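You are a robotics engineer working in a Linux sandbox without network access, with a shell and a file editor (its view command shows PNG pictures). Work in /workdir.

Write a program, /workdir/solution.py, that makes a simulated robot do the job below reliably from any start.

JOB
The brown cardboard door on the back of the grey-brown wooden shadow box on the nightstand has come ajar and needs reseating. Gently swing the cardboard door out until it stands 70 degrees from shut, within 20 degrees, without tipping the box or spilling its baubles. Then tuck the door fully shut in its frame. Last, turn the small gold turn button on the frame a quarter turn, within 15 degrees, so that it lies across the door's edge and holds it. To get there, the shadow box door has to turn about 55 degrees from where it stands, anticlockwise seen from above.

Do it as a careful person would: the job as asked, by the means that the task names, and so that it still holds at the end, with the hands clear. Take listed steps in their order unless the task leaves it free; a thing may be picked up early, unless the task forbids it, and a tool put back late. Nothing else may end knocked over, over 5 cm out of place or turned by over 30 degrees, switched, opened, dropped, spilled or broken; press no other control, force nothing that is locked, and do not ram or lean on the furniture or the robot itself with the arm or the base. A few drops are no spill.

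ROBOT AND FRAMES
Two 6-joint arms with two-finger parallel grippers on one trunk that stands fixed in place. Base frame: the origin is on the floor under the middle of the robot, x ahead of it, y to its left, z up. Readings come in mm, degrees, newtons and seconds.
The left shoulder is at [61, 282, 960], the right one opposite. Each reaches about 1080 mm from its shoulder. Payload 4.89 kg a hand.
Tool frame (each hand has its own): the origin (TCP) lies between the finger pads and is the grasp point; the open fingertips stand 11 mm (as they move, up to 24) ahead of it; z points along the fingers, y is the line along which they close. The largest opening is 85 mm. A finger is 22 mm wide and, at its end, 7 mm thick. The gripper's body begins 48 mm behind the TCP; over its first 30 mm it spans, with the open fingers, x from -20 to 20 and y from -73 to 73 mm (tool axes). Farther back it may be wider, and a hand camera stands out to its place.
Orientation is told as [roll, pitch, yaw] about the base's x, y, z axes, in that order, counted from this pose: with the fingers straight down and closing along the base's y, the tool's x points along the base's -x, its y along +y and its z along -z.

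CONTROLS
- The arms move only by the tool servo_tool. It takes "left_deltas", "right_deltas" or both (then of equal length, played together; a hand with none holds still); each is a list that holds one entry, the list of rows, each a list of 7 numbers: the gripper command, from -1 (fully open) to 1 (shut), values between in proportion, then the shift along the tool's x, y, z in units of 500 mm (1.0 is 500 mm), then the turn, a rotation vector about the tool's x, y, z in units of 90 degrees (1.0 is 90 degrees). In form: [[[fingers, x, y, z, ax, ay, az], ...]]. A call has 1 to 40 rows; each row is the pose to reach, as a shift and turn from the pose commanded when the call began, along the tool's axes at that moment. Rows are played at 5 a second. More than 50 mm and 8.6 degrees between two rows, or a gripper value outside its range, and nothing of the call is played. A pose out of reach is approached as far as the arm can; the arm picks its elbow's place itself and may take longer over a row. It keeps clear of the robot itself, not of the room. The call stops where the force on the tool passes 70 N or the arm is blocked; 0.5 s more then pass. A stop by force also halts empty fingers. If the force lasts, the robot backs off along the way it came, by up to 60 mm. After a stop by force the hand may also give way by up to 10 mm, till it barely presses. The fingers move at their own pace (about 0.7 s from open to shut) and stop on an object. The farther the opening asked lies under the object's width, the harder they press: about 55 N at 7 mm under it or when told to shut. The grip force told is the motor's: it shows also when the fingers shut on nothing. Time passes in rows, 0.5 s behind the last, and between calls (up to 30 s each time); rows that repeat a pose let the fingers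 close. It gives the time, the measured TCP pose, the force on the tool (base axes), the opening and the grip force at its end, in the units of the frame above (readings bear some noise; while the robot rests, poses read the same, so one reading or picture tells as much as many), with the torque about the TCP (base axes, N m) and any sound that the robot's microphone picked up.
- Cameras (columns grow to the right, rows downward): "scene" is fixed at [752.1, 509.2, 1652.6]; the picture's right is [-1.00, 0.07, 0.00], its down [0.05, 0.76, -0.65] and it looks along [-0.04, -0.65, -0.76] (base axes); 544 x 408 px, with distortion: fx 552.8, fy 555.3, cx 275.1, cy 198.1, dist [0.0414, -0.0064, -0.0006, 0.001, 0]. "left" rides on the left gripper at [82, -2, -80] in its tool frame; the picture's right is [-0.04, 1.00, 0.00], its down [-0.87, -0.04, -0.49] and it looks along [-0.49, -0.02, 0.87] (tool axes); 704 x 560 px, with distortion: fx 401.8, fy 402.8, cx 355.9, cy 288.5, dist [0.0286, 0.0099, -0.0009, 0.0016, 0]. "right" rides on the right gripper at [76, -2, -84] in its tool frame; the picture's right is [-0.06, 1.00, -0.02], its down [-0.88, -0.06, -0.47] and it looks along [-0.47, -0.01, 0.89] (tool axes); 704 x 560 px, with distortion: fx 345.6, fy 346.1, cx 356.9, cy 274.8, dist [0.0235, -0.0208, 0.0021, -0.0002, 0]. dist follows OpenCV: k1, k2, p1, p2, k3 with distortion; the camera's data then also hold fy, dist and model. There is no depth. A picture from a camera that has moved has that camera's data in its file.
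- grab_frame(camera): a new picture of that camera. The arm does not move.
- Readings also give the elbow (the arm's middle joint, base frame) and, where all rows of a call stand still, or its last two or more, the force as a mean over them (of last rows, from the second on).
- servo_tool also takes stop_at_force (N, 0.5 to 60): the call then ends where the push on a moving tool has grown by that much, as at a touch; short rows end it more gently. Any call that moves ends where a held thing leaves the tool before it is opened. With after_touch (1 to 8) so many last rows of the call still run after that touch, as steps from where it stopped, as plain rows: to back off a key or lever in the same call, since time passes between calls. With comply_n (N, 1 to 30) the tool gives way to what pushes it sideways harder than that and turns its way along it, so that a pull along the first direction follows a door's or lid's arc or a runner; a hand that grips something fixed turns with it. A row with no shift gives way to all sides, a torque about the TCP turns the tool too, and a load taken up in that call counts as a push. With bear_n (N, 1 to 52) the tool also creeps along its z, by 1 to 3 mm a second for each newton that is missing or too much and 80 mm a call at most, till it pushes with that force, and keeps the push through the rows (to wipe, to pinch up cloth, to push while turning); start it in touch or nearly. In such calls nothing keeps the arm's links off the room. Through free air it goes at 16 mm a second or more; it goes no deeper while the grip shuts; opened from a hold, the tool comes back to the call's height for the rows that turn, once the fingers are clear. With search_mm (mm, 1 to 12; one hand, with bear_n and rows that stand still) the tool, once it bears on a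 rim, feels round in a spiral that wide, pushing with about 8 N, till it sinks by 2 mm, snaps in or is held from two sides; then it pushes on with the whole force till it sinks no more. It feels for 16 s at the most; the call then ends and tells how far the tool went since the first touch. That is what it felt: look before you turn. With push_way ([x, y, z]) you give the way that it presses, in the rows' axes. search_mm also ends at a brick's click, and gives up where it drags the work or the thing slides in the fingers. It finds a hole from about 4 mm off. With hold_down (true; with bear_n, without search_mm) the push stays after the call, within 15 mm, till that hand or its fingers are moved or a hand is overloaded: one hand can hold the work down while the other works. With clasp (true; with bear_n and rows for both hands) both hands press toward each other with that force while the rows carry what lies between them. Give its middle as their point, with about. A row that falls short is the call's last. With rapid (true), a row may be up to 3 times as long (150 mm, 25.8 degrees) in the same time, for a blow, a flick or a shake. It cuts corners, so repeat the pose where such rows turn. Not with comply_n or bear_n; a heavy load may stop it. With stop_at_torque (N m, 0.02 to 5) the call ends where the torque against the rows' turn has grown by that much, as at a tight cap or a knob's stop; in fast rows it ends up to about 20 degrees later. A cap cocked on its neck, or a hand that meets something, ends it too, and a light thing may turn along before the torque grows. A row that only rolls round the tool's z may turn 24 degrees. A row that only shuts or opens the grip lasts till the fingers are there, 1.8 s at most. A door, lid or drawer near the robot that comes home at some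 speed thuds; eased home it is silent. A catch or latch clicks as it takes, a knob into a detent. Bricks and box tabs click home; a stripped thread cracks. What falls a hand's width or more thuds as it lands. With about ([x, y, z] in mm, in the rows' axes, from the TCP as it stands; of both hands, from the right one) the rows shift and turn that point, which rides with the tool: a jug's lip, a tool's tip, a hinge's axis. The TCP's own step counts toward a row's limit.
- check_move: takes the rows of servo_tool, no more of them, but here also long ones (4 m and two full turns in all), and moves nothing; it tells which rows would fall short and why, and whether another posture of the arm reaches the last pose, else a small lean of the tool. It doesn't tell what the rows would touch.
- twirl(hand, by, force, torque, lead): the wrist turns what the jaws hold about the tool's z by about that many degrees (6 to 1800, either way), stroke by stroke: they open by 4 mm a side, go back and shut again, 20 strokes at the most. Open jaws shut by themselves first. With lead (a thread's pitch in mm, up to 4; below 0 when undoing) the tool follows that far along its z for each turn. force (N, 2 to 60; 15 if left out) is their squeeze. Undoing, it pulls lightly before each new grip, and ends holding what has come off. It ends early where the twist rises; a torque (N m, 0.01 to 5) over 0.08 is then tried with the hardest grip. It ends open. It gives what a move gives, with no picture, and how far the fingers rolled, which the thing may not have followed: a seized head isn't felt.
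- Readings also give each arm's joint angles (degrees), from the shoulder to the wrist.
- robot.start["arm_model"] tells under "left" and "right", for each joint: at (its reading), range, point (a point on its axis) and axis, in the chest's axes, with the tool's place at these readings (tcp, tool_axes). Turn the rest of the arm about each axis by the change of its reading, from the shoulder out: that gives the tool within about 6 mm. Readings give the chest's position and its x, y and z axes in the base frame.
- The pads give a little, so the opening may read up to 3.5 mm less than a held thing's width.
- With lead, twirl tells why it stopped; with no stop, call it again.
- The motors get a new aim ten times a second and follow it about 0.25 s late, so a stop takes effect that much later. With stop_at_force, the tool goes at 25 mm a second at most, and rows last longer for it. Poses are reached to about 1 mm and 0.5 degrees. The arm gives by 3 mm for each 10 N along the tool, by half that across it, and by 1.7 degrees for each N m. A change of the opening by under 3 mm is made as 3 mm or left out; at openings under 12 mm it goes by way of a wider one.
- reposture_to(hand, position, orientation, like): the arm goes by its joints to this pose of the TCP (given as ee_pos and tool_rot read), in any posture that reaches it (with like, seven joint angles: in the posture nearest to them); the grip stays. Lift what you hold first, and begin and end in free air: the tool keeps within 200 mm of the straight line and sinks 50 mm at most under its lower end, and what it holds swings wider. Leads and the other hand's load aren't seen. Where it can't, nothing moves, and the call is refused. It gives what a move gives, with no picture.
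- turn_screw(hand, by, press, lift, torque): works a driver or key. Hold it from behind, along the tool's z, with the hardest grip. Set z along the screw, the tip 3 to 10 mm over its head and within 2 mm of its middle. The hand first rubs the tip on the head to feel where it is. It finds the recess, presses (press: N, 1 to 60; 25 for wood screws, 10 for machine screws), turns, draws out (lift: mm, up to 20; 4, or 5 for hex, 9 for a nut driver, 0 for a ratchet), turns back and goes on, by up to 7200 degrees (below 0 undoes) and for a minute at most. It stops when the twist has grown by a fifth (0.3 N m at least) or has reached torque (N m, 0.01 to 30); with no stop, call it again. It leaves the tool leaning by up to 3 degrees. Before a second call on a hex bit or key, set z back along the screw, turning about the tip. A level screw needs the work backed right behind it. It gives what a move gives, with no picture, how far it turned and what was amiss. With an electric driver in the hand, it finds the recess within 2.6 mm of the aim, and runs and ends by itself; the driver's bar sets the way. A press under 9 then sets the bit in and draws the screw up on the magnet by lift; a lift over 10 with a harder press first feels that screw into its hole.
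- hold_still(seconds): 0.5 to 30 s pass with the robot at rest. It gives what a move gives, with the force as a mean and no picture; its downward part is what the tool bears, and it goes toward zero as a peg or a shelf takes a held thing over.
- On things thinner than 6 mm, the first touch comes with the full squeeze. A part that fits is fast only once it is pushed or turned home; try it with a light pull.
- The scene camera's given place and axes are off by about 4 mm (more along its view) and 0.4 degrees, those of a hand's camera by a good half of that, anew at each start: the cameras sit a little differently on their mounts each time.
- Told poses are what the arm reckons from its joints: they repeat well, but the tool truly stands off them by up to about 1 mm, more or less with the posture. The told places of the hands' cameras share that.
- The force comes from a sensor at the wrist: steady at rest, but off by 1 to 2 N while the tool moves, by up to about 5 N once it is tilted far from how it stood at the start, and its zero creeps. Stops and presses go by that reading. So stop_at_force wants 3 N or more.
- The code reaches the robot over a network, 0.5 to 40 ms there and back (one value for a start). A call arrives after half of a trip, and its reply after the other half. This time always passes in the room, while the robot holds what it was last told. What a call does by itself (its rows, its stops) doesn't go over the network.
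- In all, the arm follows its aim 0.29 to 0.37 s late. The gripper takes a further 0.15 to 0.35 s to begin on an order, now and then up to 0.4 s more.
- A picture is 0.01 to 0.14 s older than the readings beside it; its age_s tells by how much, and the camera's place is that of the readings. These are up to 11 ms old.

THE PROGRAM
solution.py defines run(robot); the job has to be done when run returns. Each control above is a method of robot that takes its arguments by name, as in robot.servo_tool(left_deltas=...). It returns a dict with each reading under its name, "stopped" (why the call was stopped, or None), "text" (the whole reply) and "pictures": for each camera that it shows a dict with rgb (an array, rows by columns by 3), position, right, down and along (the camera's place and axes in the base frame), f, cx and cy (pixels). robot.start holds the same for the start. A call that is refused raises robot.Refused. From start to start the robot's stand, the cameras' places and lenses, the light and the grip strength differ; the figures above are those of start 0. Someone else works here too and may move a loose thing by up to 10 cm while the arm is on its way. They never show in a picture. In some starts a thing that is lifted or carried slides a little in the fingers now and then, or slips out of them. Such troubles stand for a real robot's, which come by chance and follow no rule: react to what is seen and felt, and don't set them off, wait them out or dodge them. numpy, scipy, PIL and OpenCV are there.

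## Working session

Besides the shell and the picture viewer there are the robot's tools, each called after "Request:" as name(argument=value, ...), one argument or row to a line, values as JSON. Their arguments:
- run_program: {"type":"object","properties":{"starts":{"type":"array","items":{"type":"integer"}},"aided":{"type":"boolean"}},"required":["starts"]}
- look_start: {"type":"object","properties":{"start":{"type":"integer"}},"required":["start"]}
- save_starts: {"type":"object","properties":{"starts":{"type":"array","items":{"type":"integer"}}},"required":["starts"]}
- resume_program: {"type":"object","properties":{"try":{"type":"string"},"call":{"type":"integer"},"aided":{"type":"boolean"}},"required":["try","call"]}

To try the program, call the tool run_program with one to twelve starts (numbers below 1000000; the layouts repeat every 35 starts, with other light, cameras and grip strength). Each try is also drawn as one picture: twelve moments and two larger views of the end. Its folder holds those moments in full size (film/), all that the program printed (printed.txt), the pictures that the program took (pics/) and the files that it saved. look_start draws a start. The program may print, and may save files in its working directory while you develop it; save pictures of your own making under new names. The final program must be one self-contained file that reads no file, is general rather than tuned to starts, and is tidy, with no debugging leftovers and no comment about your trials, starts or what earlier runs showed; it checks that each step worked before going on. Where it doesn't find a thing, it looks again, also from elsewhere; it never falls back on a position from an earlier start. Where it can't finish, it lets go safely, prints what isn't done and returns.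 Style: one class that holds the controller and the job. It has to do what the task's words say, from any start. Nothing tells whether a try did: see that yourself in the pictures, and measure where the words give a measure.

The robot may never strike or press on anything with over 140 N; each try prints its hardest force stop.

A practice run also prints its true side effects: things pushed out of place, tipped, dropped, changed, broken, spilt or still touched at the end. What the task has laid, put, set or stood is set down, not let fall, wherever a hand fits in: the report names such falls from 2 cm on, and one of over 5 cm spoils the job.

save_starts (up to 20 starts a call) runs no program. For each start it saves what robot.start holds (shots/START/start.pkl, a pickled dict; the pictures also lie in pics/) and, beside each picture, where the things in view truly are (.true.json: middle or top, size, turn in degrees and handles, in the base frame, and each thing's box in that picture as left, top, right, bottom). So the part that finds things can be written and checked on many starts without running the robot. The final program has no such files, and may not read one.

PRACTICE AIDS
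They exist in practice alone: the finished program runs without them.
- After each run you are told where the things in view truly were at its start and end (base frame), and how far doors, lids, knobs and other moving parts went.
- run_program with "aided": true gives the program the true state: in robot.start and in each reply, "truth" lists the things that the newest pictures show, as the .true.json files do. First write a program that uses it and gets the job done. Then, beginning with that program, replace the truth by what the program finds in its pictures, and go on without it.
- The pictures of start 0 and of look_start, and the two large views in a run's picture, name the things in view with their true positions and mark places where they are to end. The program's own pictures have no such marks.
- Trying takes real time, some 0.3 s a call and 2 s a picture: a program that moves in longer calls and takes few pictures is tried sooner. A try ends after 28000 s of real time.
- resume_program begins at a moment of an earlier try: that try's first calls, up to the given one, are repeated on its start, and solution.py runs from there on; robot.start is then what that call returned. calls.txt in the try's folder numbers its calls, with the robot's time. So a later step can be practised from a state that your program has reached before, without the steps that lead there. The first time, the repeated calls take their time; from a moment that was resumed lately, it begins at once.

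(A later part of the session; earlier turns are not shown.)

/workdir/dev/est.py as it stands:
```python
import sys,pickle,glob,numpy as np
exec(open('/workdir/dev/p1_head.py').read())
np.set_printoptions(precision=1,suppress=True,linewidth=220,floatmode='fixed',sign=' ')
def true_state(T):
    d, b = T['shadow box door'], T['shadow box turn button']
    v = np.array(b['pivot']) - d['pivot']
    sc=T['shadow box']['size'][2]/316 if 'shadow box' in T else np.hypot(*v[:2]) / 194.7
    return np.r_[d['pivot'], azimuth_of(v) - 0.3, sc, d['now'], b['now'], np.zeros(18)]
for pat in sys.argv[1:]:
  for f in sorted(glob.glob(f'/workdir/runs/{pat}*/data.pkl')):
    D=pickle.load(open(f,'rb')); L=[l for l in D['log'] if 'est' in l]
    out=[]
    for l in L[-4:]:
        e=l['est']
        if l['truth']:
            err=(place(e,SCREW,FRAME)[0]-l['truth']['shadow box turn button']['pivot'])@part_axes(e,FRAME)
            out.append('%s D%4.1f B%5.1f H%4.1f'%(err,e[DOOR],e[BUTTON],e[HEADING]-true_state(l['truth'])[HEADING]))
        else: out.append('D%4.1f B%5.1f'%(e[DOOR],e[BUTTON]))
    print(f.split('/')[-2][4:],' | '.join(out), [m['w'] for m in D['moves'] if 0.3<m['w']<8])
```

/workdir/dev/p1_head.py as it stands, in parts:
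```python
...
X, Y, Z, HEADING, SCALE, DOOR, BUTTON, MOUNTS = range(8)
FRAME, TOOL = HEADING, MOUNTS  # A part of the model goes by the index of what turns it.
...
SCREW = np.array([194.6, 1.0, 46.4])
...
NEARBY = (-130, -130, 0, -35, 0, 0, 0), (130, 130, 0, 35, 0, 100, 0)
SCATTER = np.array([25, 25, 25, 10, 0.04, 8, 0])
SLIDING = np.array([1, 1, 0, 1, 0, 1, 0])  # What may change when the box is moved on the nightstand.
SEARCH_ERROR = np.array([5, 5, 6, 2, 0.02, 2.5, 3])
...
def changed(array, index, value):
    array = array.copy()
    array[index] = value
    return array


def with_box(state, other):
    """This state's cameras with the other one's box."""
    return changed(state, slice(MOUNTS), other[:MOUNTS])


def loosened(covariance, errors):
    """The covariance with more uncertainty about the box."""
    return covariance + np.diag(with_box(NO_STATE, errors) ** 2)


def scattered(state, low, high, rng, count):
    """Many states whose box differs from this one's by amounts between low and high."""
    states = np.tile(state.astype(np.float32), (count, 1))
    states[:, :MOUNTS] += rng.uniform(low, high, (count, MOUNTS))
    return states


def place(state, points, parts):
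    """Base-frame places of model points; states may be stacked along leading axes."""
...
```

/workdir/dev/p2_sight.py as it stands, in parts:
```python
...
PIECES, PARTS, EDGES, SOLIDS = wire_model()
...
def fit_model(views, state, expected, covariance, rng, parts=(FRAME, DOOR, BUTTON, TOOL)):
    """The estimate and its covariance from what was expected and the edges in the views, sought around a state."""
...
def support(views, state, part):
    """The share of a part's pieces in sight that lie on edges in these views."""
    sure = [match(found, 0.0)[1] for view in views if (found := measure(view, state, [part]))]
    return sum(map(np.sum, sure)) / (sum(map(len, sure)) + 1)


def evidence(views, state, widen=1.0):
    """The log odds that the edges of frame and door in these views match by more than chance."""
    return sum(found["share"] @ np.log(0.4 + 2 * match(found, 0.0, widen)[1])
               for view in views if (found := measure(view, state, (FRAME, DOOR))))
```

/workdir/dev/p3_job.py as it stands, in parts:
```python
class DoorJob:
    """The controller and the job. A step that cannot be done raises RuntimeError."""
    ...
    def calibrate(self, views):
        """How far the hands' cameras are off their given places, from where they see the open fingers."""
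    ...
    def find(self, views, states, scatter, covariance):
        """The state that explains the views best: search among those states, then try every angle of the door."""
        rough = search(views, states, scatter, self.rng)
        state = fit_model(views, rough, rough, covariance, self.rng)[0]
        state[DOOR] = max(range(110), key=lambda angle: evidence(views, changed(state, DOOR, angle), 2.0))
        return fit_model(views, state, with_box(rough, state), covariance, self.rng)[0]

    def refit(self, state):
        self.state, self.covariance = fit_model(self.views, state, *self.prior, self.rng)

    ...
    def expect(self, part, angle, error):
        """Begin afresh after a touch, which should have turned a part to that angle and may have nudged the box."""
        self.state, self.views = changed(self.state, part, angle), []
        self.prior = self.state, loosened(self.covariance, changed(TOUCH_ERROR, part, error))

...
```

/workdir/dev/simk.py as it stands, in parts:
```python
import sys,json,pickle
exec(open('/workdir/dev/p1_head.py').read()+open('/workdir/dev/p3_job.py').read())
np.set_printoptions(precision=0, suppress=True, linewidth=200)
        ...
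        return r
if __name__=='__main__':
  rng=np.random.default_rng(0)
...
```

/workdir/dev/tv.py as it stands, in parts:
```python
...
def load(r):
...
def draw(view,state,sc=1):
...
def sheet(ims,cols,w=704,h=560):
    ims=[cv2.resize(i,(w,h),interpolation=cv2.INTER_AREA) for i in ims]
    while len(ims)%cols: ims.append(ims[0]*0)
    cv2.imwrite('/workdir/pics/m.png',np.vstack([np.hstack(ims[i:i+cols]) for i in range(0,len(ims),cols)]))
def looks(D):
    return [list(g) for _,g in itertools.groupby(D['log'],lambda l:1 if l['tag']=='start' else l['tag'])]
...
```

Request:
run_program(
  starts=[120,121,122,123,124,125,126,127,128,129],
  aided=true,
)

```text
start 120: the program ran to its end; ended at 166 s after 61 calls; force stops 0; side effects: none; picture: runs/014_start120/film.png
truly, at the start (base frame, mm): shadow box door middle [773.0, 51.0, 819.0], turned to 15.0 degrees (shut 0.0, open 120.0); shadow box turn button middle [752.0, 148.0, 872.0], turned to 90.0 degrees (shut 0.0, open 90.0); gift bow middle [820.0, 72.0, 978.0], turned 112.0 degrees; bauble middle [795.0, 136.0, 775.0], turned 61.0 degrees; shadow box middle [820.0, 73.0, 819.0], turned 112.0 degrees; bauble middle [812.0, 93.0, 781.0], turned -68.0 degrees; bauble middle [823.0, 67.0, 815.0], turned -151.0 degrees; bauble middle [804.0, 113.0, 742.0], turned 98.0 degrees; glass vase middle [995.0, 385.0, 835.0], turned -70.0 degrees; bauble middle [795.0, 135.0, 707.0], turned -66.0 degrees; black jar candle middle [932.0, 261.0, 737.0], turned -56.0 degrees; bauble middle [838.0, 30.0, 810.0], turned -90.0 degrees; bauble middle [829.0, 52.0, 778.0], turned -62.0 degrees; bauble middle [821.0, 72.0, 742.0], turned -95.0 degrees; bauble middle [813.0, 93.0, 707.0],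 turned 17.0 degrees; bauble middle [846.0, 10.0, 777.0], turned -142.0 degrees
truly, at the end (base frame, mm): shadow box door middle [794.0, 62.0, 819.0], turned to 0.0 degrees (shut 0.0, open 120.0); shadow box turn button middle [756.0, 139.0, 863.0], turned to 2.7 degrees (shut 0.0, open 90.0)
truly, parts that move: shadow box door turns from 0 (shut) to 120 (open) degrees: 15 at the start, 0 to 70.1 on the way, 0 at the end; shadow box turn button turns from 0 (shut) to 90 (open) degrees: 90 at the start, 2.7 to 90 on the way, 2.7 at the end; top nightstand drawer slides from 0 (shut) to 278 (open) mm: 0 at the start, 0 to 0 on the way, 0 at the end
1.6:187 2.3:105 2.5:94 2.5:94 1.6:115 1.5:71 1.4:44 1.4:57 1.0:27 0.9:36 3.4:33 cpu 43
The door was swung out and is shut, and the button lies across its edge.

start 121: the program ran to its end; ended at 165 s after 61 calls; force stops 0; side effects: none; picture: runs/014_start121/film.png
truly, at the start (base frame, mm): shadow box door middle [607.0, 396.0, 878.0], turned to 15.0 degrees (shut 0.0, open 120.0); shadow box turn button middle [517.0, 452.0, 936.0], turned to 90.0 degrees (shut 0.0, open 90.0); gift bow middle [627.0, 448.0, 1052.0], turned 158.0 degrees; bauble middle [558.0, 477.0, 830.0], turned 107.0 degrees; shadow box middle [626.0, 448.0, 878.0], turned 158.0 degrees; bauble middle [633.0, 447.0, 873.0], turned -105.0 degrees; bauble middle [605.0, 458.0, 836.0], turned -22.0 degrees; bauble middle [583.0, 467.0, 795.0], turned 143.0 degrees; bauble middle [673.0, 430.0, 869.0], turned -45.0 degrees; bauble middle [649.0, 440.0, 833.0], turned -16.0 degrees; bauble middle [559.0, 477.0, 756.0], turned -21.0 degrees; bauble middle [628.0, 449.0, 795.0], turned -49.0 degrees; bauble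 middle [695.0, 421.0, 832.0], turned -96.0 degrees; bauble middle [605.0, 458.0, 756.0], turned 62.0 degrees; bauble middle [671.0, 431.0, 796.0], turned -107.0 degrees; black jar candle middle [522.0, 724.0, 791.0], turned -59.0 degrees
truly, at the end (base frame, mm): shadow box door middle [612.0, 421.0, 878.0], turned to 0.0 degrees (shut 0.0, open 120.0); shadow box turn button middle [525.0, 452.0, 925.0], turned to 2.1 degrees (shut 0.0, open 90.0); gift bow middle [626.0, 450.0, 1052.0], turned 157.0 degrees; shadow box middle [625.0, 450.0, 878.0], turned 157.0 degrees; bauble middle [631.0, 449.0, 873.0], turned -107.0 degrees; bauble middle [603.0, 460.0, 836.0], turned -23.0 degrees; bauble middle [671.0, 432.0, 868.0], turned -46.0 degrees; bauble middle [647.0, 442.0, 833.0], turned -17.0 degrees; striped jar candle middle [624.0, 677.0, 808.0], turned -81.0 degrees; glass vase middle [592.0, 857.0, 898.0], turned -73.0 degrees; black jar candle middle [522.0, 724.0, 791.0], turned -59.0 degrees; bauble middle [581.0, 470.0, 794.0], turned 142.0 degrees
truly, parts that move: shadow box door turns from 0 (shut) to 120 (open) degrees: 15 at the start, 0 to 69.9 on the way, 0 at the end; shadow box turn button turns from 0 (shut) to 90 (open) degrees: 90 at the start, 2.1 to 90 on the way, 2.1 at the end
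1.2:196 1.0:74 1.4:71 1.6:78 1.4:90 2.7:62! 2.5:50 2.9:69 3.0:55 2.5:46 1.8:54 cpu 43
The door was swung out and is shut, and the button lies across its edge.

start 122: the program ran to its end; ended at 166 s after 61 calls; force stops 0; side effects: none; picture: runs/014_start122/film.png
truly, at the start (base frame, mm): shadow box door middle [585.0, 100.0, 892.0], turned to 15.0 degrees (shut 0.0, open 120.0); shadow box turn button middle [550.0, 200.0, 950.0], turned to 90.0 degrees (shut 0.0, open 90.0); pine cone middle [541.0, 553.0, 984.0], turned -57.0 degrees; pine cone middle [580.0, 539.0, 929.0], turned -52.0 degrees; gift bow middle [633.0, 128.0, 1065.0], turned 119.0 degrees; glass vase middle [565.0, 534.0, 918.0], turned -58.0 degrees; pine cone middle [583.0, 502.0, 868.0], turned -47.0 degrees; pine cone middle [558.0, 547.0, 819.0], turned -52.0 degrees; shadow box middle [632.0, 129.0, 892.0], turned 119.0 degrees; bauble middle [657.0, 86.0, 883.0], turned -84.0 degrees; bauble middle [636.0, 123.0, 887.0], turned -144.0 degrees; striped jar candle middle [635.0, 370.0, 821.0], turned -66.0 degrees; black jar candle middle [516.0, 383.0, 804.0], turned -44.0 degrees; bauble middle [622.0, 149.0, 851.0], turned -61.0 degrees; wood slice middle [581.0, 433.0, 745.0], turned -58.0 degrees; bauble middle [597.0, 193.0, 844.0], turned 68.0 degrees
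truly, at the end (base frame, mm): shadow box door middle [605.0, 113.0, 892.0], turned to 0.0 degrees (shut 0.0, open 120.0); shadow box turn button middle [555.0, 191.0, 939.0], turned to 2.8 degrees (shut 0.0, open 90.0); gift bow middle [633.0, 128.0, 1065.0], turned 119.0 degrees; glass vase middle [565.0, 534.0, 918.0], turned -58.0 degrees
truly, parts that move: shadow box door turns from 0 (shut) to 120 (open) degrees: 15 at the start, 0 to 69.8 on the way, 0 at the end; shadow box turn button turns from 0 (shut) to 90 (open) degrees: 90 at the start, 2.8 to 90 on the way, 2.8 at the end; top nightstand drawer slides from 0 (shut) to 305 (open) mm: 0 at the start, 0 to 0 on the way, 0 at the end
1.0:162 0.9:77 1.0:97 0.9:97 1.3:87 1.1:47 1.0:34 0.8:62 0.6:44 0.6:45 1.2:46 cpu 42
The door was swung out and is shut, and the button lies across its edge.

start 123: the program ran to its end; ended at 169 s after 64 calls; force stops 0; side effects: none; picture: runs/014_start123/film.png
truly, at the start (base frame, mm): shadow box door middle [699.0, -35.0, 822.0], turned to 15.0 degrees (shut 0.0, open 120.0); shadow box turn button middle [685.0, 64.0, 876.0], turned to 90.0 degrees (shut 0.0, open 90.0); gift bow middle [748.0, -17.0, 984.0], turned 108.0 degrees; bauble middle [763.0, -61.0, 813.0], turned -95.0 degrees; bauble middle [770.0, -82.0, 779.0], turned -146.0 degrees; bauble middle [728.0, 49.0, 777.0], turned 57.0 degrees; bauble middle [751.0, -22.0, 817.0], turned -155.0 degrees; shadow box middle [748.0, -17.0, 822.0], turned 108.0 degrees; bauble middle [756.0, -38.0, 780.0], turned -66.0 degrees; bauble middle [742.0, 4.0, 783.0], turned -72.0 degrees; bauble middle [763.0, -59.0, 745.0], turned -156.0 degrees; bauble middle [735.0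, 26.0, 744.0], turned 93.0 degrees; black jar candle middle [816.0, 188.0, 737.0], turned -56.0 degrees; bauble middle [749.0, -18.0, 744.0], turned -99.0 degrees; bauble middle [728.0, 48.0, 708.0], turned -71.0 degrees; bauble middle [756.0, -39.0, 708.0], turned -173.0 degrees
truly, at the end (base frame, mm): shadow box door middle [721.0, -24.0, 822.0], turned to 0.0 degrees (shut 0.0, open 120.0); shadow box turn button middle [691.0, 56.0, 866.0], turned to 2.1 degrees (shut 0.0, open 90.0); gift bow middle [750.0, -17.0, 984.0], turned 107.0 degrees; shadow box middle [749.0, -16.0, 822.0], turned 107.0 degrees
truly, parts that move: shadow box door turns from 0 (shut) to 120 (open) degrees: 15 at the start, 0 to 70 on the way, 0 at the end; shadow box turn button turns from 0 (shut) to 90 (open) degrees: 90 at the start, 2.1 to 90 on the way, 2.1 at the end; top nightstand drawer slides from 0 (shut) to 282 (open) mm: 0 at the start, 0 to 0 on the way, 0 at the end
1.8:175 1.9:91 1.8:77 1.8:75 1.7:99 2.1:61 2.3:35 3.4:51 2.3:29 2.6:39 2.9:39 4.3:31 cpu 44
The door was swung out and is shut, and the button lies across its edge.

start 124: the program ran to its end; ended at 216 s after 82 calls; force stops 0; side effects: none; picture: runs/014_start124/film.png
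truly, at the start (base frame, mm): shadow box door middle [829.0, -152.0, 912.0], turned to 15.0 degrees (shut 0.0, open 120.0); shadow box turn button middle [810.0, -44.0, 971.0], turned to 90.0 degrees (shut 0.0, open 90.0); gift bow middle [882.0, -131.0, 1090.0], turned 110.0 degrees
truly, at the end (base frame, mm): shadow box door middle [852.0, -141.0, 912.0], turned to 0.0 degrees (shut 0.0, open 120.0); shadow box turn button middle [815.0, -54.0, 961.0], turned to 2.3 degrees (shut 0.0, open 90.0); gift bow middle [883.0, -131.0, 1090.0], turned 110.0 degrees
truly, parts that move: shadow box door turns from 0 (shut) to 120 (open) degrees: 15 at the start, 0 to 69.5 on the way, 0 at the end; shadow box turn button turns from 0 (shut) to 90 (open) degrees: 90 at the start, 2.3 to 90 on the way, 2.3 at the end; top nightstand drawer slides from 0 (shut) to 309 (open) mm: 0 at the start, 0 to 0 on the way, 0 at the end
2.2:150 1.5:90 0.9:95 0.9:97 1.3:96 0.7:72 0.7:56 0.8:63 4.0:26LOST 0.9:76 1.0:14LOST 1.0:77 0.9:23LOST 1.1:79 1.1:26 1.0:29 2.9:31 cpu 65
The door was swung out and is shut, and the button lies across its edge.

start 125: the program ran to its end; ended at 165 s after 61 calls; force stops 0; side effects: none; picture: runs/014_start125/film.png
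truly, at the start (base frame, mm): shadow box door middle [559.0, 115.0, 929.0], turned to 15.0 degrees (shut 0.0, open 120.0); shadow box turn button middle [493.0, 204.0, 988.0], turned to 90.0 degrees (shut 0.0, open 90.0); pine cone middle [552.0, 560.0, 1008.0], turned -61.0 degrees; pine cone middle [588.0, 544.0, 954.0], turned -56.0 degrees; gift bow middle [598.0, 158.0, 1109.0], turned 136.0 degrees; glass vase middle [573.0, 540.0, 944.0], turned -61.0 degrees; pine cone middle [589.0, 508.0, 896.0], turned -49.0 degrees; striped jar candle middle [640.0, 370.0, 855.0], turned -69.0 degrees; bauble middle [635.0, 123.0, 919.0], turned -67.0 degrees; bauble middle [603.0, 155.0, 924.0], turned -127.0 degrees; black jar candle middle [523.0, 390.0, 837.0], turned -47.0 degrees; shadow box middle [597.0, 159.0, 929.0], turned 136.0 degrees; bauble middle [653.0, 106.0, 881.0], turned -118.0 degrees; bauble middle [616.0, 142.0, 882.0], turned -38.0 degrees; bauble middle [580.0, 176.0, 885.0], turned -44.0 degrees; wood slice middle [587.0, 436.0, 776.0], turned -61.0 degrees
truly, at the end (base frame, mm): shadow box door middle [575.0, 136.0, 929.0], turned to 0.0 degrees (shut 0.0, open 120.0); shadow box turn button middle [502.0, 198.0, 978.0], turned to 2.4 degrees (shut 0.0, open 90.0); gift bow middle [599.0, 159.0, 1109.0], turned 136.0 degrees; shadow box middle [598.0, 159.0, 929.0], turned 136.0 degrees; bauble middle [603.0, 156.0, 923.0], turned -128.0 degrees; bauble middle [581.0, 177.0, 885.0], turned -44.0 degrees; bauble middle [635.0, 124.0, 918.0], turned -67.0 degrees; glass vase middle [573.0, 540.0, 944.0], turned -61.0 degrees
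truly, parts that move: shadow box door turns from 0 (shut) to 120 (open) degrees: 15 at the start, 0 to 70 on the way, 0 at the end; shadow box turn button turns from 0 (shut) to 90 (open) degrees: 90 at the start, 2.4 to 90 on the way, 2.4 at the end; top nightstand drawer slides from 0 (shut) to 313 (open) mm: 0 at the start, 0 to 0 on the way, 0 at the end
1.9:124 1.4:111 1.7:98 1.6:98 1.4:114 1.6:51 1.5:44 1.7:79 1.6:52 1.7:51 2.0:50 cpu 41
The door was swung out and is shut, and the button lies across its edge.

start 126: the program ran to its end; ended at 165 s after 61 calls; force stops 0; side effects: none; picture: runs/014_start126/film.png
truly, at the start (base frame, mm): shadow box door middle [765.0, -74.0, 802.0], turned to 15.0 degrees (shut 0.0, open 120.0); shadow box turn button middle [799.0, 16.0, 853.0], turned to 90.0 degrees (shut 0.0, open 90.0); gift bow middle [814.0, -82.0, 956.0], turned 79.0 degrees; shadow box middle [814.0, -81.0, 802.0], turned 79.0 degrees; bauble middle [819.0, -61.0, 764.0], turned -101.0 degrees; bauble middle [815.0, -83.0, 727.0], turned -128.0 degrees; glass vase middle [1028.0, 188.0, 820.0], turned -95.0 degrees; bauble middle [810.0, -104.0, 692.0], turned 158.0 degrees; black jar candle middle [927.0, 105.0, 721.0], turned -81.0 degrees; bauble middle [828.0, -17.0, 759.0], turned 28.0 degrees; bauble middle [823.0, -40.0, 727.0], turned 64.0 degrees; bauble middle [819.0, -62.0, 692.0], turned -17.0 degrees
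truly, at the end (base frame, mm): shadow box door middle [788.0, -76.0, 802.0], turned to 0.0 degrees (shut 0.0, open 120.0); shadow box turn button middle [799.0, 6.0, 844.0], turned to 2.3 degrees (shut 0.0, open 90.0); gift bow middle [815.0, -83.0, 956.0], turned 78.0 degrees
truly, parts that move: shadow box door turns from 0 (shut) to 120 (open) degrees: 15 at the start, 0 to 69.7 on the way, 0 at the end; shadow box turn button turns from 0 (shut) to 90 (open) degrees: 90 at the start, 2.3 to 90 on the way, 2.3 at the end; top nightstand drawer slides from 0 (shut) to 270 (open) mm: 0 at the start, 0 to 0 on the way, 0 at the end; middle nightstand drawer slides from 0 (shut) to 270 (open) mm: 0 at the start, 0 to 0 on the way, 0 at the end
1.8:198 1.4:104 1.3:100 1.2:102 1.2:108 1.4:108 1.5:70 1.7:92 1.5:66 1.3:60 1.1:63 cpu 42
The door was swung out and is shut, and the button lies across its edge.

start 127: the program ran to its end; ended at 183 s after 68 calls; force stops 0; side effects: none; picture: runs/014_start127/film.png
truly, at the start (base frame, mm): shadow box door middle [595.0, -18.0, 829.0], turned to 15.0 degrees (shut 0.0, open 120.0); shadow box turn button middle [563.0, 76.0, 883.0], turned to 90.0 degrees (shut 0.0, open 90.0); gift bow middle [640.0, 8.0, 990.0], turned 118.0 degrees; bauble middle [662.0, -32.0, 820.0], turned -84.0 degrees; bauble middle [643.0, 4.0, 825.0], turned -145.0 degrees; shadow box middle [639.0, 9.0, 829.0], turned 118.0 degrees; bauble middle [673.0, -51.0, 787.0], turned -135.0 degrees; bauble middle [651.0, -11.0, 788.0], turned -56.0 degrees; bauble middle [630.0, 28.0, 791.0], turned -61.0 degrees; bauble middle [661.0, -30.0, 753.0], turned -146.0 degrees; bauble middle [672.0, -50.0, 716.0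], turned 51.0 degrees; black jar candle middle [719.0, 214.0, 748.0], turned -77.0 degrees; glass vase middle [818.0, 301.0, 851.0], turned -91.0 degrees; bauble middle [651.0, -12.0, 716.0], turned -162.0 degrees
truly, at the end (base frame, mm): shadow box door middle [615.0, -5.0, 829.0], turned to 0.0 degrees (shut 0.0, open 120.0); shadow box turn button middle [569.0, 67.0, 873.0], turned to 2.5 degrees (shut 0.0, open 90.0); gift bow middle [641.0, 8.0, 990.0], turned 118.0 degrees; shadow box middle [640.0, 8.0, 829.0], turned 118.0 degrees
truly, parts that move: shadow box door turns from 0 (shut) to 120 (open) degrees: 15 at the start, 0 to 70 on the way, 0 at the end; shadow box turn button turns from 0 (shut) to 90 (open) degrees: 90 at the start, 2.5 to 90 on the way, 2.5 at the end; top nightstand drawer slides from 0 (shut) to 279 (open) mm: 0 at the start, 0 to 0 on the way, 0 at the end; middle nightstand drawer slides from 0 (shut) to 279 (open) mm: 0 at the start, 0 to 0 on the way, 0 at the end
1.7:145 1.5:156! 1.5:101 1.6:101 1.7:103 1.7:108 1.8:40 1.4:34 1.8:37 1.7:29 1.6:32 1.0:44 cpu 49
The door was swung out and is shut, and the button lies across its edge.

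start 128: the program ran to its end; ended at 166 s after 61 calls; force stops 0; side effects: none; picture: runs/014_start128/film.png
truly, at the start (base frame, mm): shadow box door middle [555.0, 123.0, 905.0], turned to 15.0 degrees (shut 0.0, open 120.0); shadow box turn button middle [549.0, 231.0, 964.0], turned to 90.0 degrees (shut 0.0, open 90.0); pine cone middle [588.0, 557.0, 977.0], turned -99.0 degrees; gift bow middle [610.0, 137.0, 1080.0], turned 103.0 degrees; pine cone middle [606.0, 524.0, 926.0], turned -93.0 degrees; glass vase middle [592.0, 529.0, 916.0], turned -98.0 degrees; pine cone middle [586.0, 496.0, 870.0], turned -87.0 degrees; shadow box middle [609.0, 138.0, 905.0], turned 103.0 degrees; bauble middle [627.0, 65.0, 859.0], turned -151.0 degrees; black jar candle middle [474.0, 450.0, 814.0], turned -84.0 degrees; striped jar candle middle [546.0, 371.0, 831.0], turned -106.0 degrees; wood slice middle [545.0, 448.0, 756.0], turned -98.0 degrees; bauble middle [627.0, 67.0, 782.0], turned 35.0 degrees
truly, at the end (base frame, mm): shadow box door middle [579.0, 131.0, 905.0], turned to 0.0 degrees (shut 0.0, open 120.0); shadow box turn button middle [551.0, 220.0, 953.0], turned to 2.1 degrees (shut 0.0, open 90.0); gift bow middle [610.0, 137.0, 1080.0], turned 103.0 degrees; pine cone middle [588.0, 557.0, 977.0], turned -99.0 degrees; glass vase middle [592.0, 529.0, 916.0], turned -98.0 degrees
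truly, parts that move: shadow box door turns from 0 (shut) to 120 (open) degrees: 15 at the start, 0 to 69.8 on the way, 0 at the end; shadow box turn button turns from 0 (shut) to 90 (open) degrees: 90 at the start, 2.1 to 90 on the way, 2.1 at the end; top nightstand drawer slides from 0 (shut) to 306 (open) mm: 0 at the start, 0 to 0 on the way, 0 at the end; middle nightstand drawer slides from 0 (shut) to 306 (open) mm: 0 at the start, 0 to 0 on the way, 0 at the end
1.9:148 1.6:82 1.8:86 1.8:88 1.5:89 1.5:49 1.6:49 1.1:64 1.1:48 1.1:49 1.0:52 cpu 42
The door was swung out and is shut, and the button lies across its edge.

start 129: the program ran to its end; ended at 163 s after 61 calls; force stops 0; side effects: none; picture: runs/014_start129/film.png
truly, at the start (base frame, mm): shadow box door middle [745.0, 70.0, 883.0], turned to 15.0 degrees (shut 0.0, open 120.0); shadow box turn button middle [819.0, 148.0, 941.0], turned to 90.0 degrees (shut 0.0, open 90.0); gift bow middle [793.0, 41.0, 1056.0], turned 56.0 degrees; bauble middle [790.0, 35.0, 878.0], turned 153.0 degrees; shadow box middle [793.0, 41.0, 883.0], turned 56.0 degrees; bauble middle [807.0, 60.0, 842.0], turned -123.0 degrees; glass vase middle [908.0, 434.0, 899.0], turned -75.0 degrees
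truly, at the end (base frame, mm): shadow box door middle [768.0, 59.0, 883.0], turned to 0.0 degrees (shut 0.0, open 120.0); shadow box turn button middle [815.0, 139.0, 931.0], turned to 2.3 degrees (shut 0.0, open 90.0); gift bow middle [793.0, 40.0, 1056.0], turned 56.0 degrees
truly, parts that move: shadow box door turns from 0 (shut) to 120 (open) degrees: 15 at the start, 0 to 70.2 on the way, 0 at the end; shadow box turn button turns from 0 (shut) to 90 (open) degrees: 90 at the start, 2.3 to 90 on the way, 2.3 at the end; top nightstand drawer slides from 0 (shut) to 302 (open) mm: 0 at the start, 0 to 0 on the way, 0 at the end
1.6:163 1.5:57 1.2:75 1.3:73 1.9:73 1.5:56 1.6:47 1.3:48 1.3:33 1.3:36 1.7:34 cpu 41
The door was swung out and is shut, and the button lies across its edge.
```

```bash
cd /workdir && cat > dev/sup.py <<'E'
exec(open('/workdir/dev/tv.py').read())
for pat in sys.argv[1:]:
  for f in sorted(glob.glob(f'/workdir/runs/{pat}*/data.pkl')):
    D=load(f[:-9]); out=[]
    for g in looks(D):
        if 'est' not in g[-1]: continue
        e=g[-1]['est']; V=[l['view'] for l in g]
        near=min(V,key=lambda v:np.linalg.norm(v['position']-place(e,SCREW,FRAME)[0]))
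        s='%2.0f/%2.0f'%(100*support(V,e,FRAME),100*support(V,e,DOOR))
        if e[DOOR]<3 and np.linalg.norm(near['position']-place(e,SCREW,FRAME)[0])<230: s+='b%2.0f'%(100*support([near],e,BUTTON))
        out.append(s)
    print(f.split('/')[-2][4:],' '.join(out))
E
python3 dev/sup.py 011 013 014; python3 dev/est.py 014
```

```text
start37 59/47 59/55 65/68 62/71 57/66 67/61 63/67 59/53 62/51b60 64/50b63 63/51b63
start46 57/63 54/66 59/72 55/75 54/72 58/70 56/72 60/55 62/61b63 62/63b52 62/67b60 61/62b74
start48 68/57 60/70 72/63 73/63 64/72 68/54 68/66 62/62 63/60b53 70/71b71 64/58b63
start105 64/53 62/55 63/63 62/64 63/66 69/62 57/63 62/57 53/52b53 60/58b74 55/56b70
start106 54/70 53/72 47/73 49/75 52/71 58/61 61/75 61/75b47 64/89b53 56/54b52 65/86b58
start108 69/64 62/73 64/65 63/64 63/71 59/52 61/53 64/60 61/59b72 65/50b77 62/58b63
start109 60/63 55/68 53/71 55/72 57/76 64/62 61/71 64/51 67/58b62 70/62b55 65/58b71
start110 64/65 62/76 65/72 66/72 63/77 69/67 62/72 68/52 64/45b74 67/56b79 61/48b70
start111 60/59 63/53 66/67 66/67 66/62 71/53 69/48 71/63 65/48b62 65/53b53 66/53b57
start112 55/69 50/71 54/75 54/74 52/73 51/59 52/73 55/52 54/49b65 59/59b66 56/50b66
start113 66/55 66/71 65/66 65/66 67/73 73/67 66/69 66/61 66/54b61 71/60b77 66/52b69
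start114 59/72 56/79 56/80 55/79 58/78 63/77 57/73 68/72b72 66/61b60 64/67b68 66/69b63 66/66b66
start115 62/58 62/75 63/68 63/68 64/75 61/58 58/58 63/63b58 59/65b51 61/61b65 59/66b51
start117 62/64 58/75 61/76 60/80 59/74 55/65 59/73 63/60 67/65b69 64/61b75 69/63b63
start119 61/61 58/68 59/63 59/64 59/70 62/61 57/63 59/59 54/52b62 53/54b80 53/55b72
start120 59/55 64/63 67/58 67/58 66/65 60/55 58/50 57/59 52/33b62 57/48b75 58/36b63
start121 63/58 53/72 58/54 60/56 60/67 61/44 65/47 61/66 67/71b62 63/57b57 68/66b54
start122 59/58 52/70 63/68 63/68 56/67 56/60 57/63 68/83 70/85b61 70/82b61 72/88b70
start123 62/61 57/66 58/60 58/60 59/65 52/59 48/51 56/52 59/40b49 62/50b66 62/50b66 54/49b41
start124 62/63 58/73 63/71 64/70 61/73 59/58 65/62 62/57 58/32b50 58/44 49/23b67 58/45 52/32b67 58/44 54/35b65 58/42b48 62/34b60
start125 61/53 65/74 66/66 65/65 66/76 56/49 60/52 68/80 65/87b63 65/77b55 64/81b54
start126 68/64 62/78 65/72 65/72 63/79 70/67 65/75 65/60 65/69b63 62/65b80 63/68b61
start127 60/67 63/53 63/63 65/65 65/65 64/66 53/51 50/57 53/77b62 51/76b73 54/76b73 61/89b72
start128 59/61 55/69 54/74 54/74 57/69 58/61 59/65 65/70 63/66b63 65/66b62 66/70b72
start129 57/58 48/71 54/77 53/78 52/72 56/66 57/73 62/88b60 63/90b65 62/66b61 64/87b76
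start120 [ 0.7 -0.5  0.2] D-0.0 B 90.5 H 0.1 | [ 0.9 -0.3  0.3] D 0.1 B 90.5 H 0.1 | [ 0.9 -0.3  0.3] D 0.3 B 89.8 H 0.1 | [ 1.1  0.0  0.3] D 1.0 B  2.3 H-0.2 [2.3, 2.3]
start121 [ 2.1  0.2  0.7] D-0.1 B 91.1 H 0.5 | [ 1.9 -0.0  0.6] D-0.0 B 91.0 H 0.5 | [ 1.7  0.2  0.3] D-0.0 B 90.9 H 0.5 | [ 1.6  0.3  0.1] D 0.1 B  2.1 H 0.2 [2.5, 2.5]
start122 [-0.2 -0.1 -0.3] D-0.2 B 90.8 H 0.2 | [-0.1  0.1 -0.2] D-0.0 B 91.0 H 0.2 | [-0.1  0.1 -0.2] D-0.1 B 91.8 H 0.2 | [-0.0 -1.0 -0.2] D 0.0 B  2.3 H-0.4 [2.3, 2.3]
start123 [-0.5 -1.6 -0.5] D 1.1 B 90.5 H-0.3 | [-0.5 -1.3 -0.5] D 1.2 B 90.1 H-0.4 | [-0.6 -1.3 -0.6] D 1.2 B 90.1 H-0.4 | [-1.1 -0.1 -0.6] D 1.3 B  0.1 H-0.3 [2.4, 2.4]
start124 [ 0.0 -0.7  0.1] D 0.1 B 90.0 H-0.3 | [ 0.2 -0.7 -0.0] D 0.2 B 89.5 H-0.3 | [ 0.3 -0.7 -0.0] D 0.2 B 89.6 H-0.3 | [ 1.2 -0.5 -0.0] D 0.8 B  0.3 H-0.9 [2.4, 2.4]
start125 [-0.5 -0.1 -0.3] D-0.0 B 89.8 H 0.0 | [-0.4 -0.1 -0.3] D-0.0 B 90.2 H 0.0 | [-0.4 -0.0 -0.4] D-0.0 B 90.5 H-0.0 | [-0.7 -0.9 -0.4] D 0.0 B  2.7 H-0.3 [2.4, 2.4]
start126 [ 0.3 -1.3 -0.7] D-0.1 B 89.8 H 0.1 | [ 0.6 -1.0 -0.5] D-0.1 B 89.8 H 0.1 | [ 0.5 -0.8 -0.5] D-0.1 B 90.0 H 0.1 | [ 0.4 -0.5 -0.4] D-0.1 B  1.0 H 0.2 [2.0, 2.4]
start127 [ 0.4 -1.4 -0.7] D 0.0 B 90.2 H-0.0 | [ 0.7 -1.4 -0.7] D 0.0 B 91.5 H-0.0 | [ 0.5 -0.8 -0.9] D 0.1 B 90.6 H 0.1 | [-0.1  0.1 -0.9] D-0.0 B  2.6 H-0.0 [2.3, 2.3]
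start128 [ 0.1 -0.1  0.1] D-0.0 B 90.4 H-0.1 | [ 0.3 -0.2  0.0] D 0.0 B 90.1 H-0.1 | [ 0.2 -0.2 -0.1] D 0.1 B 90.7 H-0.2 | [ 0.8 -0.4 -0.1] D 0.1 B  1.6 H-0.2 [2.5, 2.5]
start129 [-0.6 -0.3  0.5] D-0.0 B 90.1 H 0.0 | [-0.6 -0.5  0.5] D 0.0 B 90.3 H-0.0 | [-0.6 -0.3  0.4] D-0.1 B 90.6 H 0.0 | [-0.1 -1.2  0.5] D-0.0 B  3.2 H-0.2 [2.5, 2.5]
```

```bash
cd /workdir && cat > dev/sh.py <<'E'
exec(open('/workdir/dev/tv.py').read())
ims=[]
for a in sys.argv[2:]:
    r,idx=a.split(':'); D=load(r); G=looks(D)
    for i in idx.split(','):
        g=G[int(i)]
        ims+=[draw(l['view'],g[-1]['est']) for l in g]
c=int(sys.argv[1]); sheet(ims,c,*( (704,560) if c<3 else (528,420)))
E
python3 dev/sh.py 2 124:10,12
```

```text
(no output)
```

View /workdir/pics/m.png

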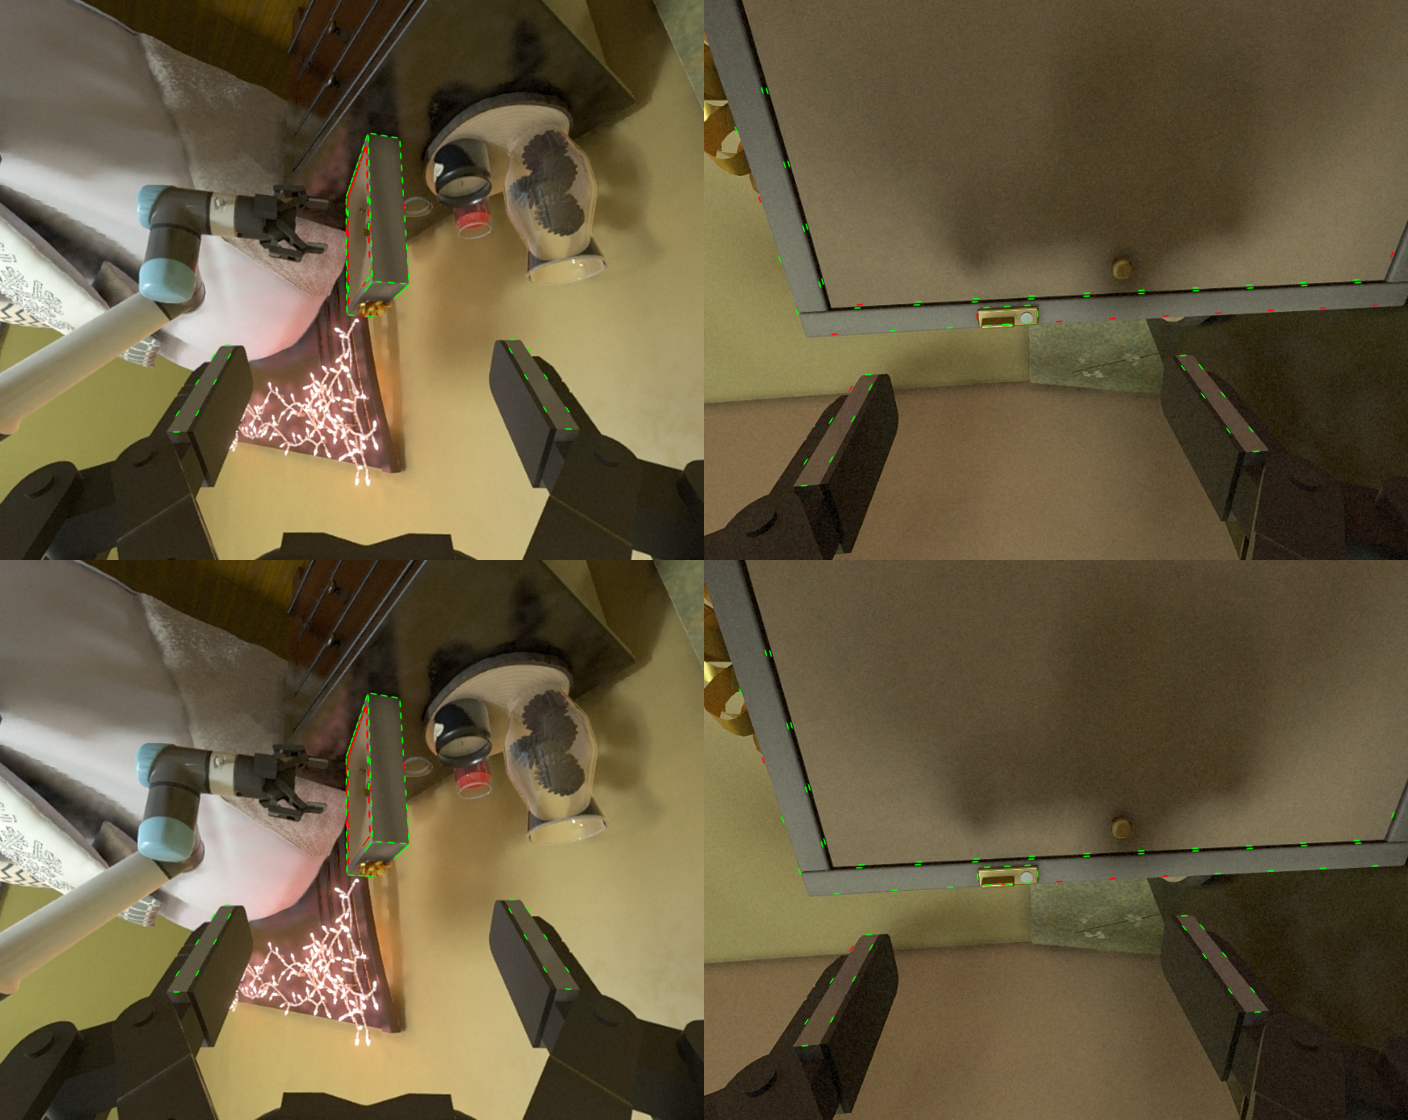

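```bash
cd /workdir && cat > dev/rp.py <<'E'
exec(open('/workdir/dev/tv.py').read()); exec(open('/workdir/dev/p3_job.py').read())
def distance_between(a, b):
    a, b = (place(state, PIECES[:, 0], PARTS)[np.isin(PARTS, (FRAME, DOOR))] for state in (a, b))
    return np.linalg.norm(a - b, axis=1).max()
def begin(D):
    J=DoorJob.__new__(DoorJob); J.rng=np.random.default_rng(0); G=looks(D)
    V=[l['view'] for l in G[0]]; mounts,cov=J.calibrate(V[:2]); e=G[0][-1]['est']
    J.views=V; J.prior=with_box(mounts,e),cov; J.refit(e); return J,G
def steps(D):
    J,G=begin(D); ep=0
    for g in G[1:]:
        while ep<g[0]['epoch']: J.expect(*D['expects'][ep]); ep+=1
        yield J,[l['view'] for l in g],g[-1].get('true'),g
if __name__=='__main__' and sys.argv[0].endswith('rp.py'):
  for r in sys.argv[1:]:
    D=load(r); print(r)
    for J,V,T,g in steps(D):
        known,cov=J.state,loosened(J.covariance,SEARCH_ERROR*SLIDING)
        st=fit_model(J.views+V,known,*J.prior,J.rng)[0]
        rv=J.find(V,scattered(changed(known,DOOR,0),*NEARBY,J.rng,60000),SCATTER*SLIDING,cov)
        f=lambda s:'%s %4.1f'%(np.array([evidence([v],s) for v in V]),distance_between(s,T))
        print(' known',f(known),'| refit',f(st),'| rival',f(rv),'| log',f(g[-1]['est']),(st-T)[[0,1,2,3,5]],(rv-T)[[0,1,2,3,5]])
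        J.views=J.views+V; J.refit(known)
E
python3 dev/rp.py 109 121 124
```

```text
109
 known [-0.4 32.0]  2.6 | refit [ 44.3  32.1]  2.2 | rival [ 49.2  25.6]  2.4 | log [ 44.3  32.1]  2.2 [-0.7 -1.4  0.8 -0.2 -0.1] [-0.6 -1.9  0.5 -0.2 -0.0]
 known [  7.5  25.9]  2.6 | refit [ 42.7  30.2]  2.6 | rival [ 45.2  29.4]  2.6 | log [ 42.6  30.2]  2.6 [-0.7 -1.9  0.5 -0.2 -0.1] [-0.6 -2.0  0.2 -0.2 -0.1]
 known [ 45.9  29.7]  2.6 | refit [ 48.9  29.4]  2.5 | rival [ 48.7  28.7]  2.6 | log [ 48.9  29.4]  2.5 [-0.6 -1.8  0.3 -0.3 -0.0] [-0.7 -1.7  0.2 -0.3  0.1]
 known [ 44.2  26.9]  2.5 | refit [ 50.4  33.0]  2.3 | rival [ 50.9  32.6]  2.3 | log [ 50.4  33.0]  2.3 [-0.4 -1.8  0.1 -0.1 -0.0] [-0.4 -1.9  0.0 -0.1 -0.0]
 known [-10.5  33.2]  2.3 | refit [ 15.1  33.5]  1.8 | rival [ 50.6  32.0]  1.5 | log [ 52.3  31.7]  1.5 [ 0.2 -1.3 -0.1 -0.2  0.1] [ 0.9 -0.5 -0.2 -0.1  0.1]
 known [  9.1  32.7]  1.8 | refit [ 17.9  33.9]  1.2 | rival [ 21.6  36.1]  0.5 | log [ 22.4  33.6]  0.8 [ 0.3 -0.8 -0.0 -0.1  0.1] [ 0.1 -0.4  0.0  0.0  0.0]
 known [ 30.7  17.6]  1.6 | refit [ 50.0  22.7]  1.7 | rival [ 51.3  23.9]  3.1 | log [ 52.0  23.1]  1.6 [ 1.0 -0.6 -0.1  0.2  0.7] [ 1.0 -0.5 -0.1  0.1  1.2]
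 known [ 15.1  24.7]  1.7 | refit [ 18.6  26.3]  3.3 | rival [ 19.1  24.8]  3.7 | log [ 18.6  26.4]  3.3 [ 0.8 -0.3 -0.1  0.2  1.2] [ 0.6 -0.1 -0.2  0.1  1.2]
 known [ 27.7  26.8]  3.3 | refit [ 27.8  27.1]  3.2 | rival [ 26.0  26.6]  2.9 | log [ 27.4  27.0]  3.1 [ 0.9 -0.3 -0.2  0.1  1.1] [ 0.6 -0.6 -0.2  0.0  1.1]
 known [ 19.3  24.9]  3.2 | refit [ 19.4  25.2]  3.6 | rival [ 19.2  25.2]  3.7 | log [ 19.0  26.3]  3.7 [ 0.8 -0.4 -0.2  0.1  1.2] [ 0.8 -0.4 -0.2  0.1  1.3]
121
 known [ 29.8  26.0]  1.2 | refit [ 46.2  27.6]  1.0 | rival [ 59.9  20.3]  1.6 | log [ 45.9  27.6]  1.0 [-0.3 -0.3  0.4 -0.0 -0.1] [ 1.0 -0.5 -0.0 -0.3  0.1]
 known [-2.0 27.5]  1.0 | refit [ 45.0  25.7]  1.4 | rival [ 46.4  25.5]  1.7 | log [ 45.1  25.7]  1.4 [ 0.7  0.4  0.4 -0.1  0.0] [ 0.9  0.6  0.3 -0.1  0.0]
 known [ 44.0  28.0]  1.4 | refit [ 48.6  29.7]  1.6 | rival [ 48.8  29.5]  1.6 | log [ 48.7  29.7]  1.6 [ 0.7  0.5  0.4 -0.1  0.0] [ 0.8  0.6  0.4 -0.1  0.0]
 known [ 56.9  25.8]  1.6 | refit [ 63.2  26.4]  1.4 | rival [ 63.3  25.8]  1.5 | log [ 63.3  26.4]  1.4 [ 0.7 -0.0  0.5 -0.2  0.0] [ 0.8 -0.1  0.6 -0.2  0.0]
 known [ 19.9 -35.1]  1.4 | refit [ 33.7 -21.0]  1.3 | rival [ 33.7  29.1]  2.6 | log [ 33.8  27.8]  2.7 [ 0.0  0.5  0.5  0.0 -0.1] [-1.3  1.6  0.7  0.1  0.2]
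 known [32.5 -3.8]  1.3 | refit [ 33.5   7.5]  1.8 | rival [ 33.6  15.1]  2.4 | log [ 33.9  15.7]  2.5 [-0.4  1.0  0.5  0.1  0.0] [-1.2  1.1  0.6  0.0  0.3]
 known [-23.8   9.1]  3.8 | refit [ 35.4  31.3]  2.8 | rival [ 35.6  32.0]  2.9 | log [ 35.0  33.5]  2.9 [-0.4  2.1  0.5  0.5 -0.1] [-0.4  2.1  0.5  0.5 -0.1]
 known [ 36.5  18.3]  2.8 | refit [ 36.8  18.7]  2.6 | rival [ 35.1  18.2]  2.3 | log [ 37.6  17.6]  3.0 [-0.4  1.9  0.3  0.5  0.0] [-0.3  1.6  0.2  0.5  0.1]
 known [ 33.4  11.3]  2.6 | refit [ 33.9  13.0]  2.5 | rival [ 33.5  12.3]  2.6 | log [ 33.9  12.1]  2.5 [-0.3  1.8  0.2  0.5 -0.0] [-0.1  1.9  0.2  0.5 -0.1]
 known [12.9 -3.0]  2.1 | refit [ 35.3  17.9]  1.7 | rival [ 35.9  17.9]  1.9 | log [ 35.5  18.0]  1.8 [-0.7  0.7  0.1  0.2  0.1] [-0.9  0.9  0.1  0.2  0.1]
124
 known [ 31.8  33.3]  2.1 | refit [ 32.4  57.7]  1.5 | rival [ 31.2  61.6]  1.2 | log [ 32.5  57.7]  1.5 [-0.4  0.9  0.3  0.2 -0.1] [-0.5  1.0  0.4  0.0  0.0]
 known [ 41.4  32.9]  1.5 | refit [ 42.5  52.2]  0.9 | rival [ 42.8  52.1]  0.9 | log [ 42.5  52.2]  0.9 [-0.1  0.7  0.3  0.1  0.1] [-0.2  0.7  0.4  0.1  0.1]
 known [ 43.7  51.0]  0.9 | refit [ 43.9  52.7]  0.9 | rival [ 43.3  52.7]  0.9 | log [ 43.9  52.8]  0.9 [-0.1  0.7  0.4  0.1  0.1] [-0.1  0.6  0.5  0.1  0.1]
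 known [ 26.3  63.3]  1.1 | refit [ 27.6  68.5]  1.3 | rival [ 27.4  68.2]  1.4 | log [ 27.6  68.5]  1.3 [-0.0  1.1  0.4  0.1  0.1] [-0.0  1.2  0.4  0.1  0.1]
 known [ 25.2   8.3]  1.3 | refit [ 29.2  43.3]  0.7 | rival [ 31.1  56.8]  0.6 | log [ 29.1  43.1]  0.7 [-0.2  0.5  0.2  0.0  0.0] [-0.3  0.1  0.2  0.1  0.0]
 known [ 34.7  19.2]  0.7 | refit [ 34.9  20.8]  0.7 | rival [ 34.0  22.6]  1.0 | log [ 34.9  20.8]  0.7 [-0.4  0.5  0.3  0.0  0.0] [-0.6  0.4  0.3 -0.0  0.1]
 known [  4.2  49.5]  1.6 | refit [  9.8  53.0]  0.8 | rival [ 10.5  52.5]  0.8 | log [  9.8  52.9]  0.8 [-0.4 -0.6  0.2 -0.1 -0.1] [-0.5 -0.4  0.2 -0.1 -0.3]
 known [ 12.5  10.6]  0.8 | refit [ 14.2  11.6]  4.0 | rival [ 20.1  14.6]  3.7 | log [ 14.1  11.9]  4.0 [-0.7 -0.4  0.1 -0.3  1.2] [-3.1 -0.8 -0.3 -1.0  1.2]
 known [ 12.9  36.3  17.8]  4.0 | refit [ 12.9  40.5  23.0]  0.7 | rival [ 11.0  39.5  22.4]  1.6 | log [ 12.4  40.4  23.4]  0.9 [-0.3 -0.4 -0.0 -0.2  0.1] [-0.1 -0.6  0.0 -0.4  0.5]
 known [ 11.9   6.8]  0.8 | refit [ 16.4  10.7]  3.6 | rival [  9.1  16.4]  2.4 | log [ 9.8  4.4]  1.0 [-1.2 -0.3 -0.0 -0.5  1.2] [-1.8  0.8  0.1 -0.8  0.9]
 known [ 16.5  29.7  21.6]  3.6 | refit [ 14.9  35.5  26.7]  0.8 | rival [ 12.2  37.9  23.5]  1.6 | log [ 13.1  37.7  26.5]  1.0 [-0.5 -0.3 -0.1 -0.3  0.1] [-0.1 -0.6 -0.0 -0.4  0.6]
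 known [ 12.0  17.4]  0.8 | refit [ 14.7  14.7]  3.7 | rival [ 18.1  15.5]  3.5 | log [ 10.5  12.9]  0.9 [-1.2 -0.5 -0.2 -0.5  1.2] [-3.1 -0.6 -0.3 -1.0  1.1]
 known [ 15.0  33.2  22.3]  3.8 | refit [ 14.7  37.4  26.4]  0.9 | rival [ 12.4  41.5  22.2]  1.7 | log [ 13.1  40.1  26.3]  1.1 [-0.5 -0.3 -0.2 -0.3  0.1] [-0.2 -0.7 -0.1 -0.5  0.6]
 known [ 13.0  20.5]  0.9 | refit [ 14.6  16.5]  3.7 | rival [ 17.4  15.4]  3.6 | log [ 11.8  14.1]  1.1 [-1.4 -0.5 -0.2 -0.6  1.2] [-2.4 -0.9 -0.3 -0.9  1.3]
 known [ 17.5  17.5]  3.7 | refit [ 14.8  17.6]  1.0 | rival [ 16.4  21.0]  3.4 | log [ 13.8  15.5]  1.0 [-0.6 -0.3 -0.2 -0.3  0.1] [-3.1 -0.6 -0.2 -0.9  0.7]
 known [  8.4  20.5]  1.9 | refit [ 12.1  21.6]  1.6 | rival [ 18.3  16.2]  4.0 | log [ 15.3  15.7]  2.9 [-1.5  0.2 -0.3 -0.5  0.1] [-3.2 -0.4 -0.3 -1.1  1.3]
```

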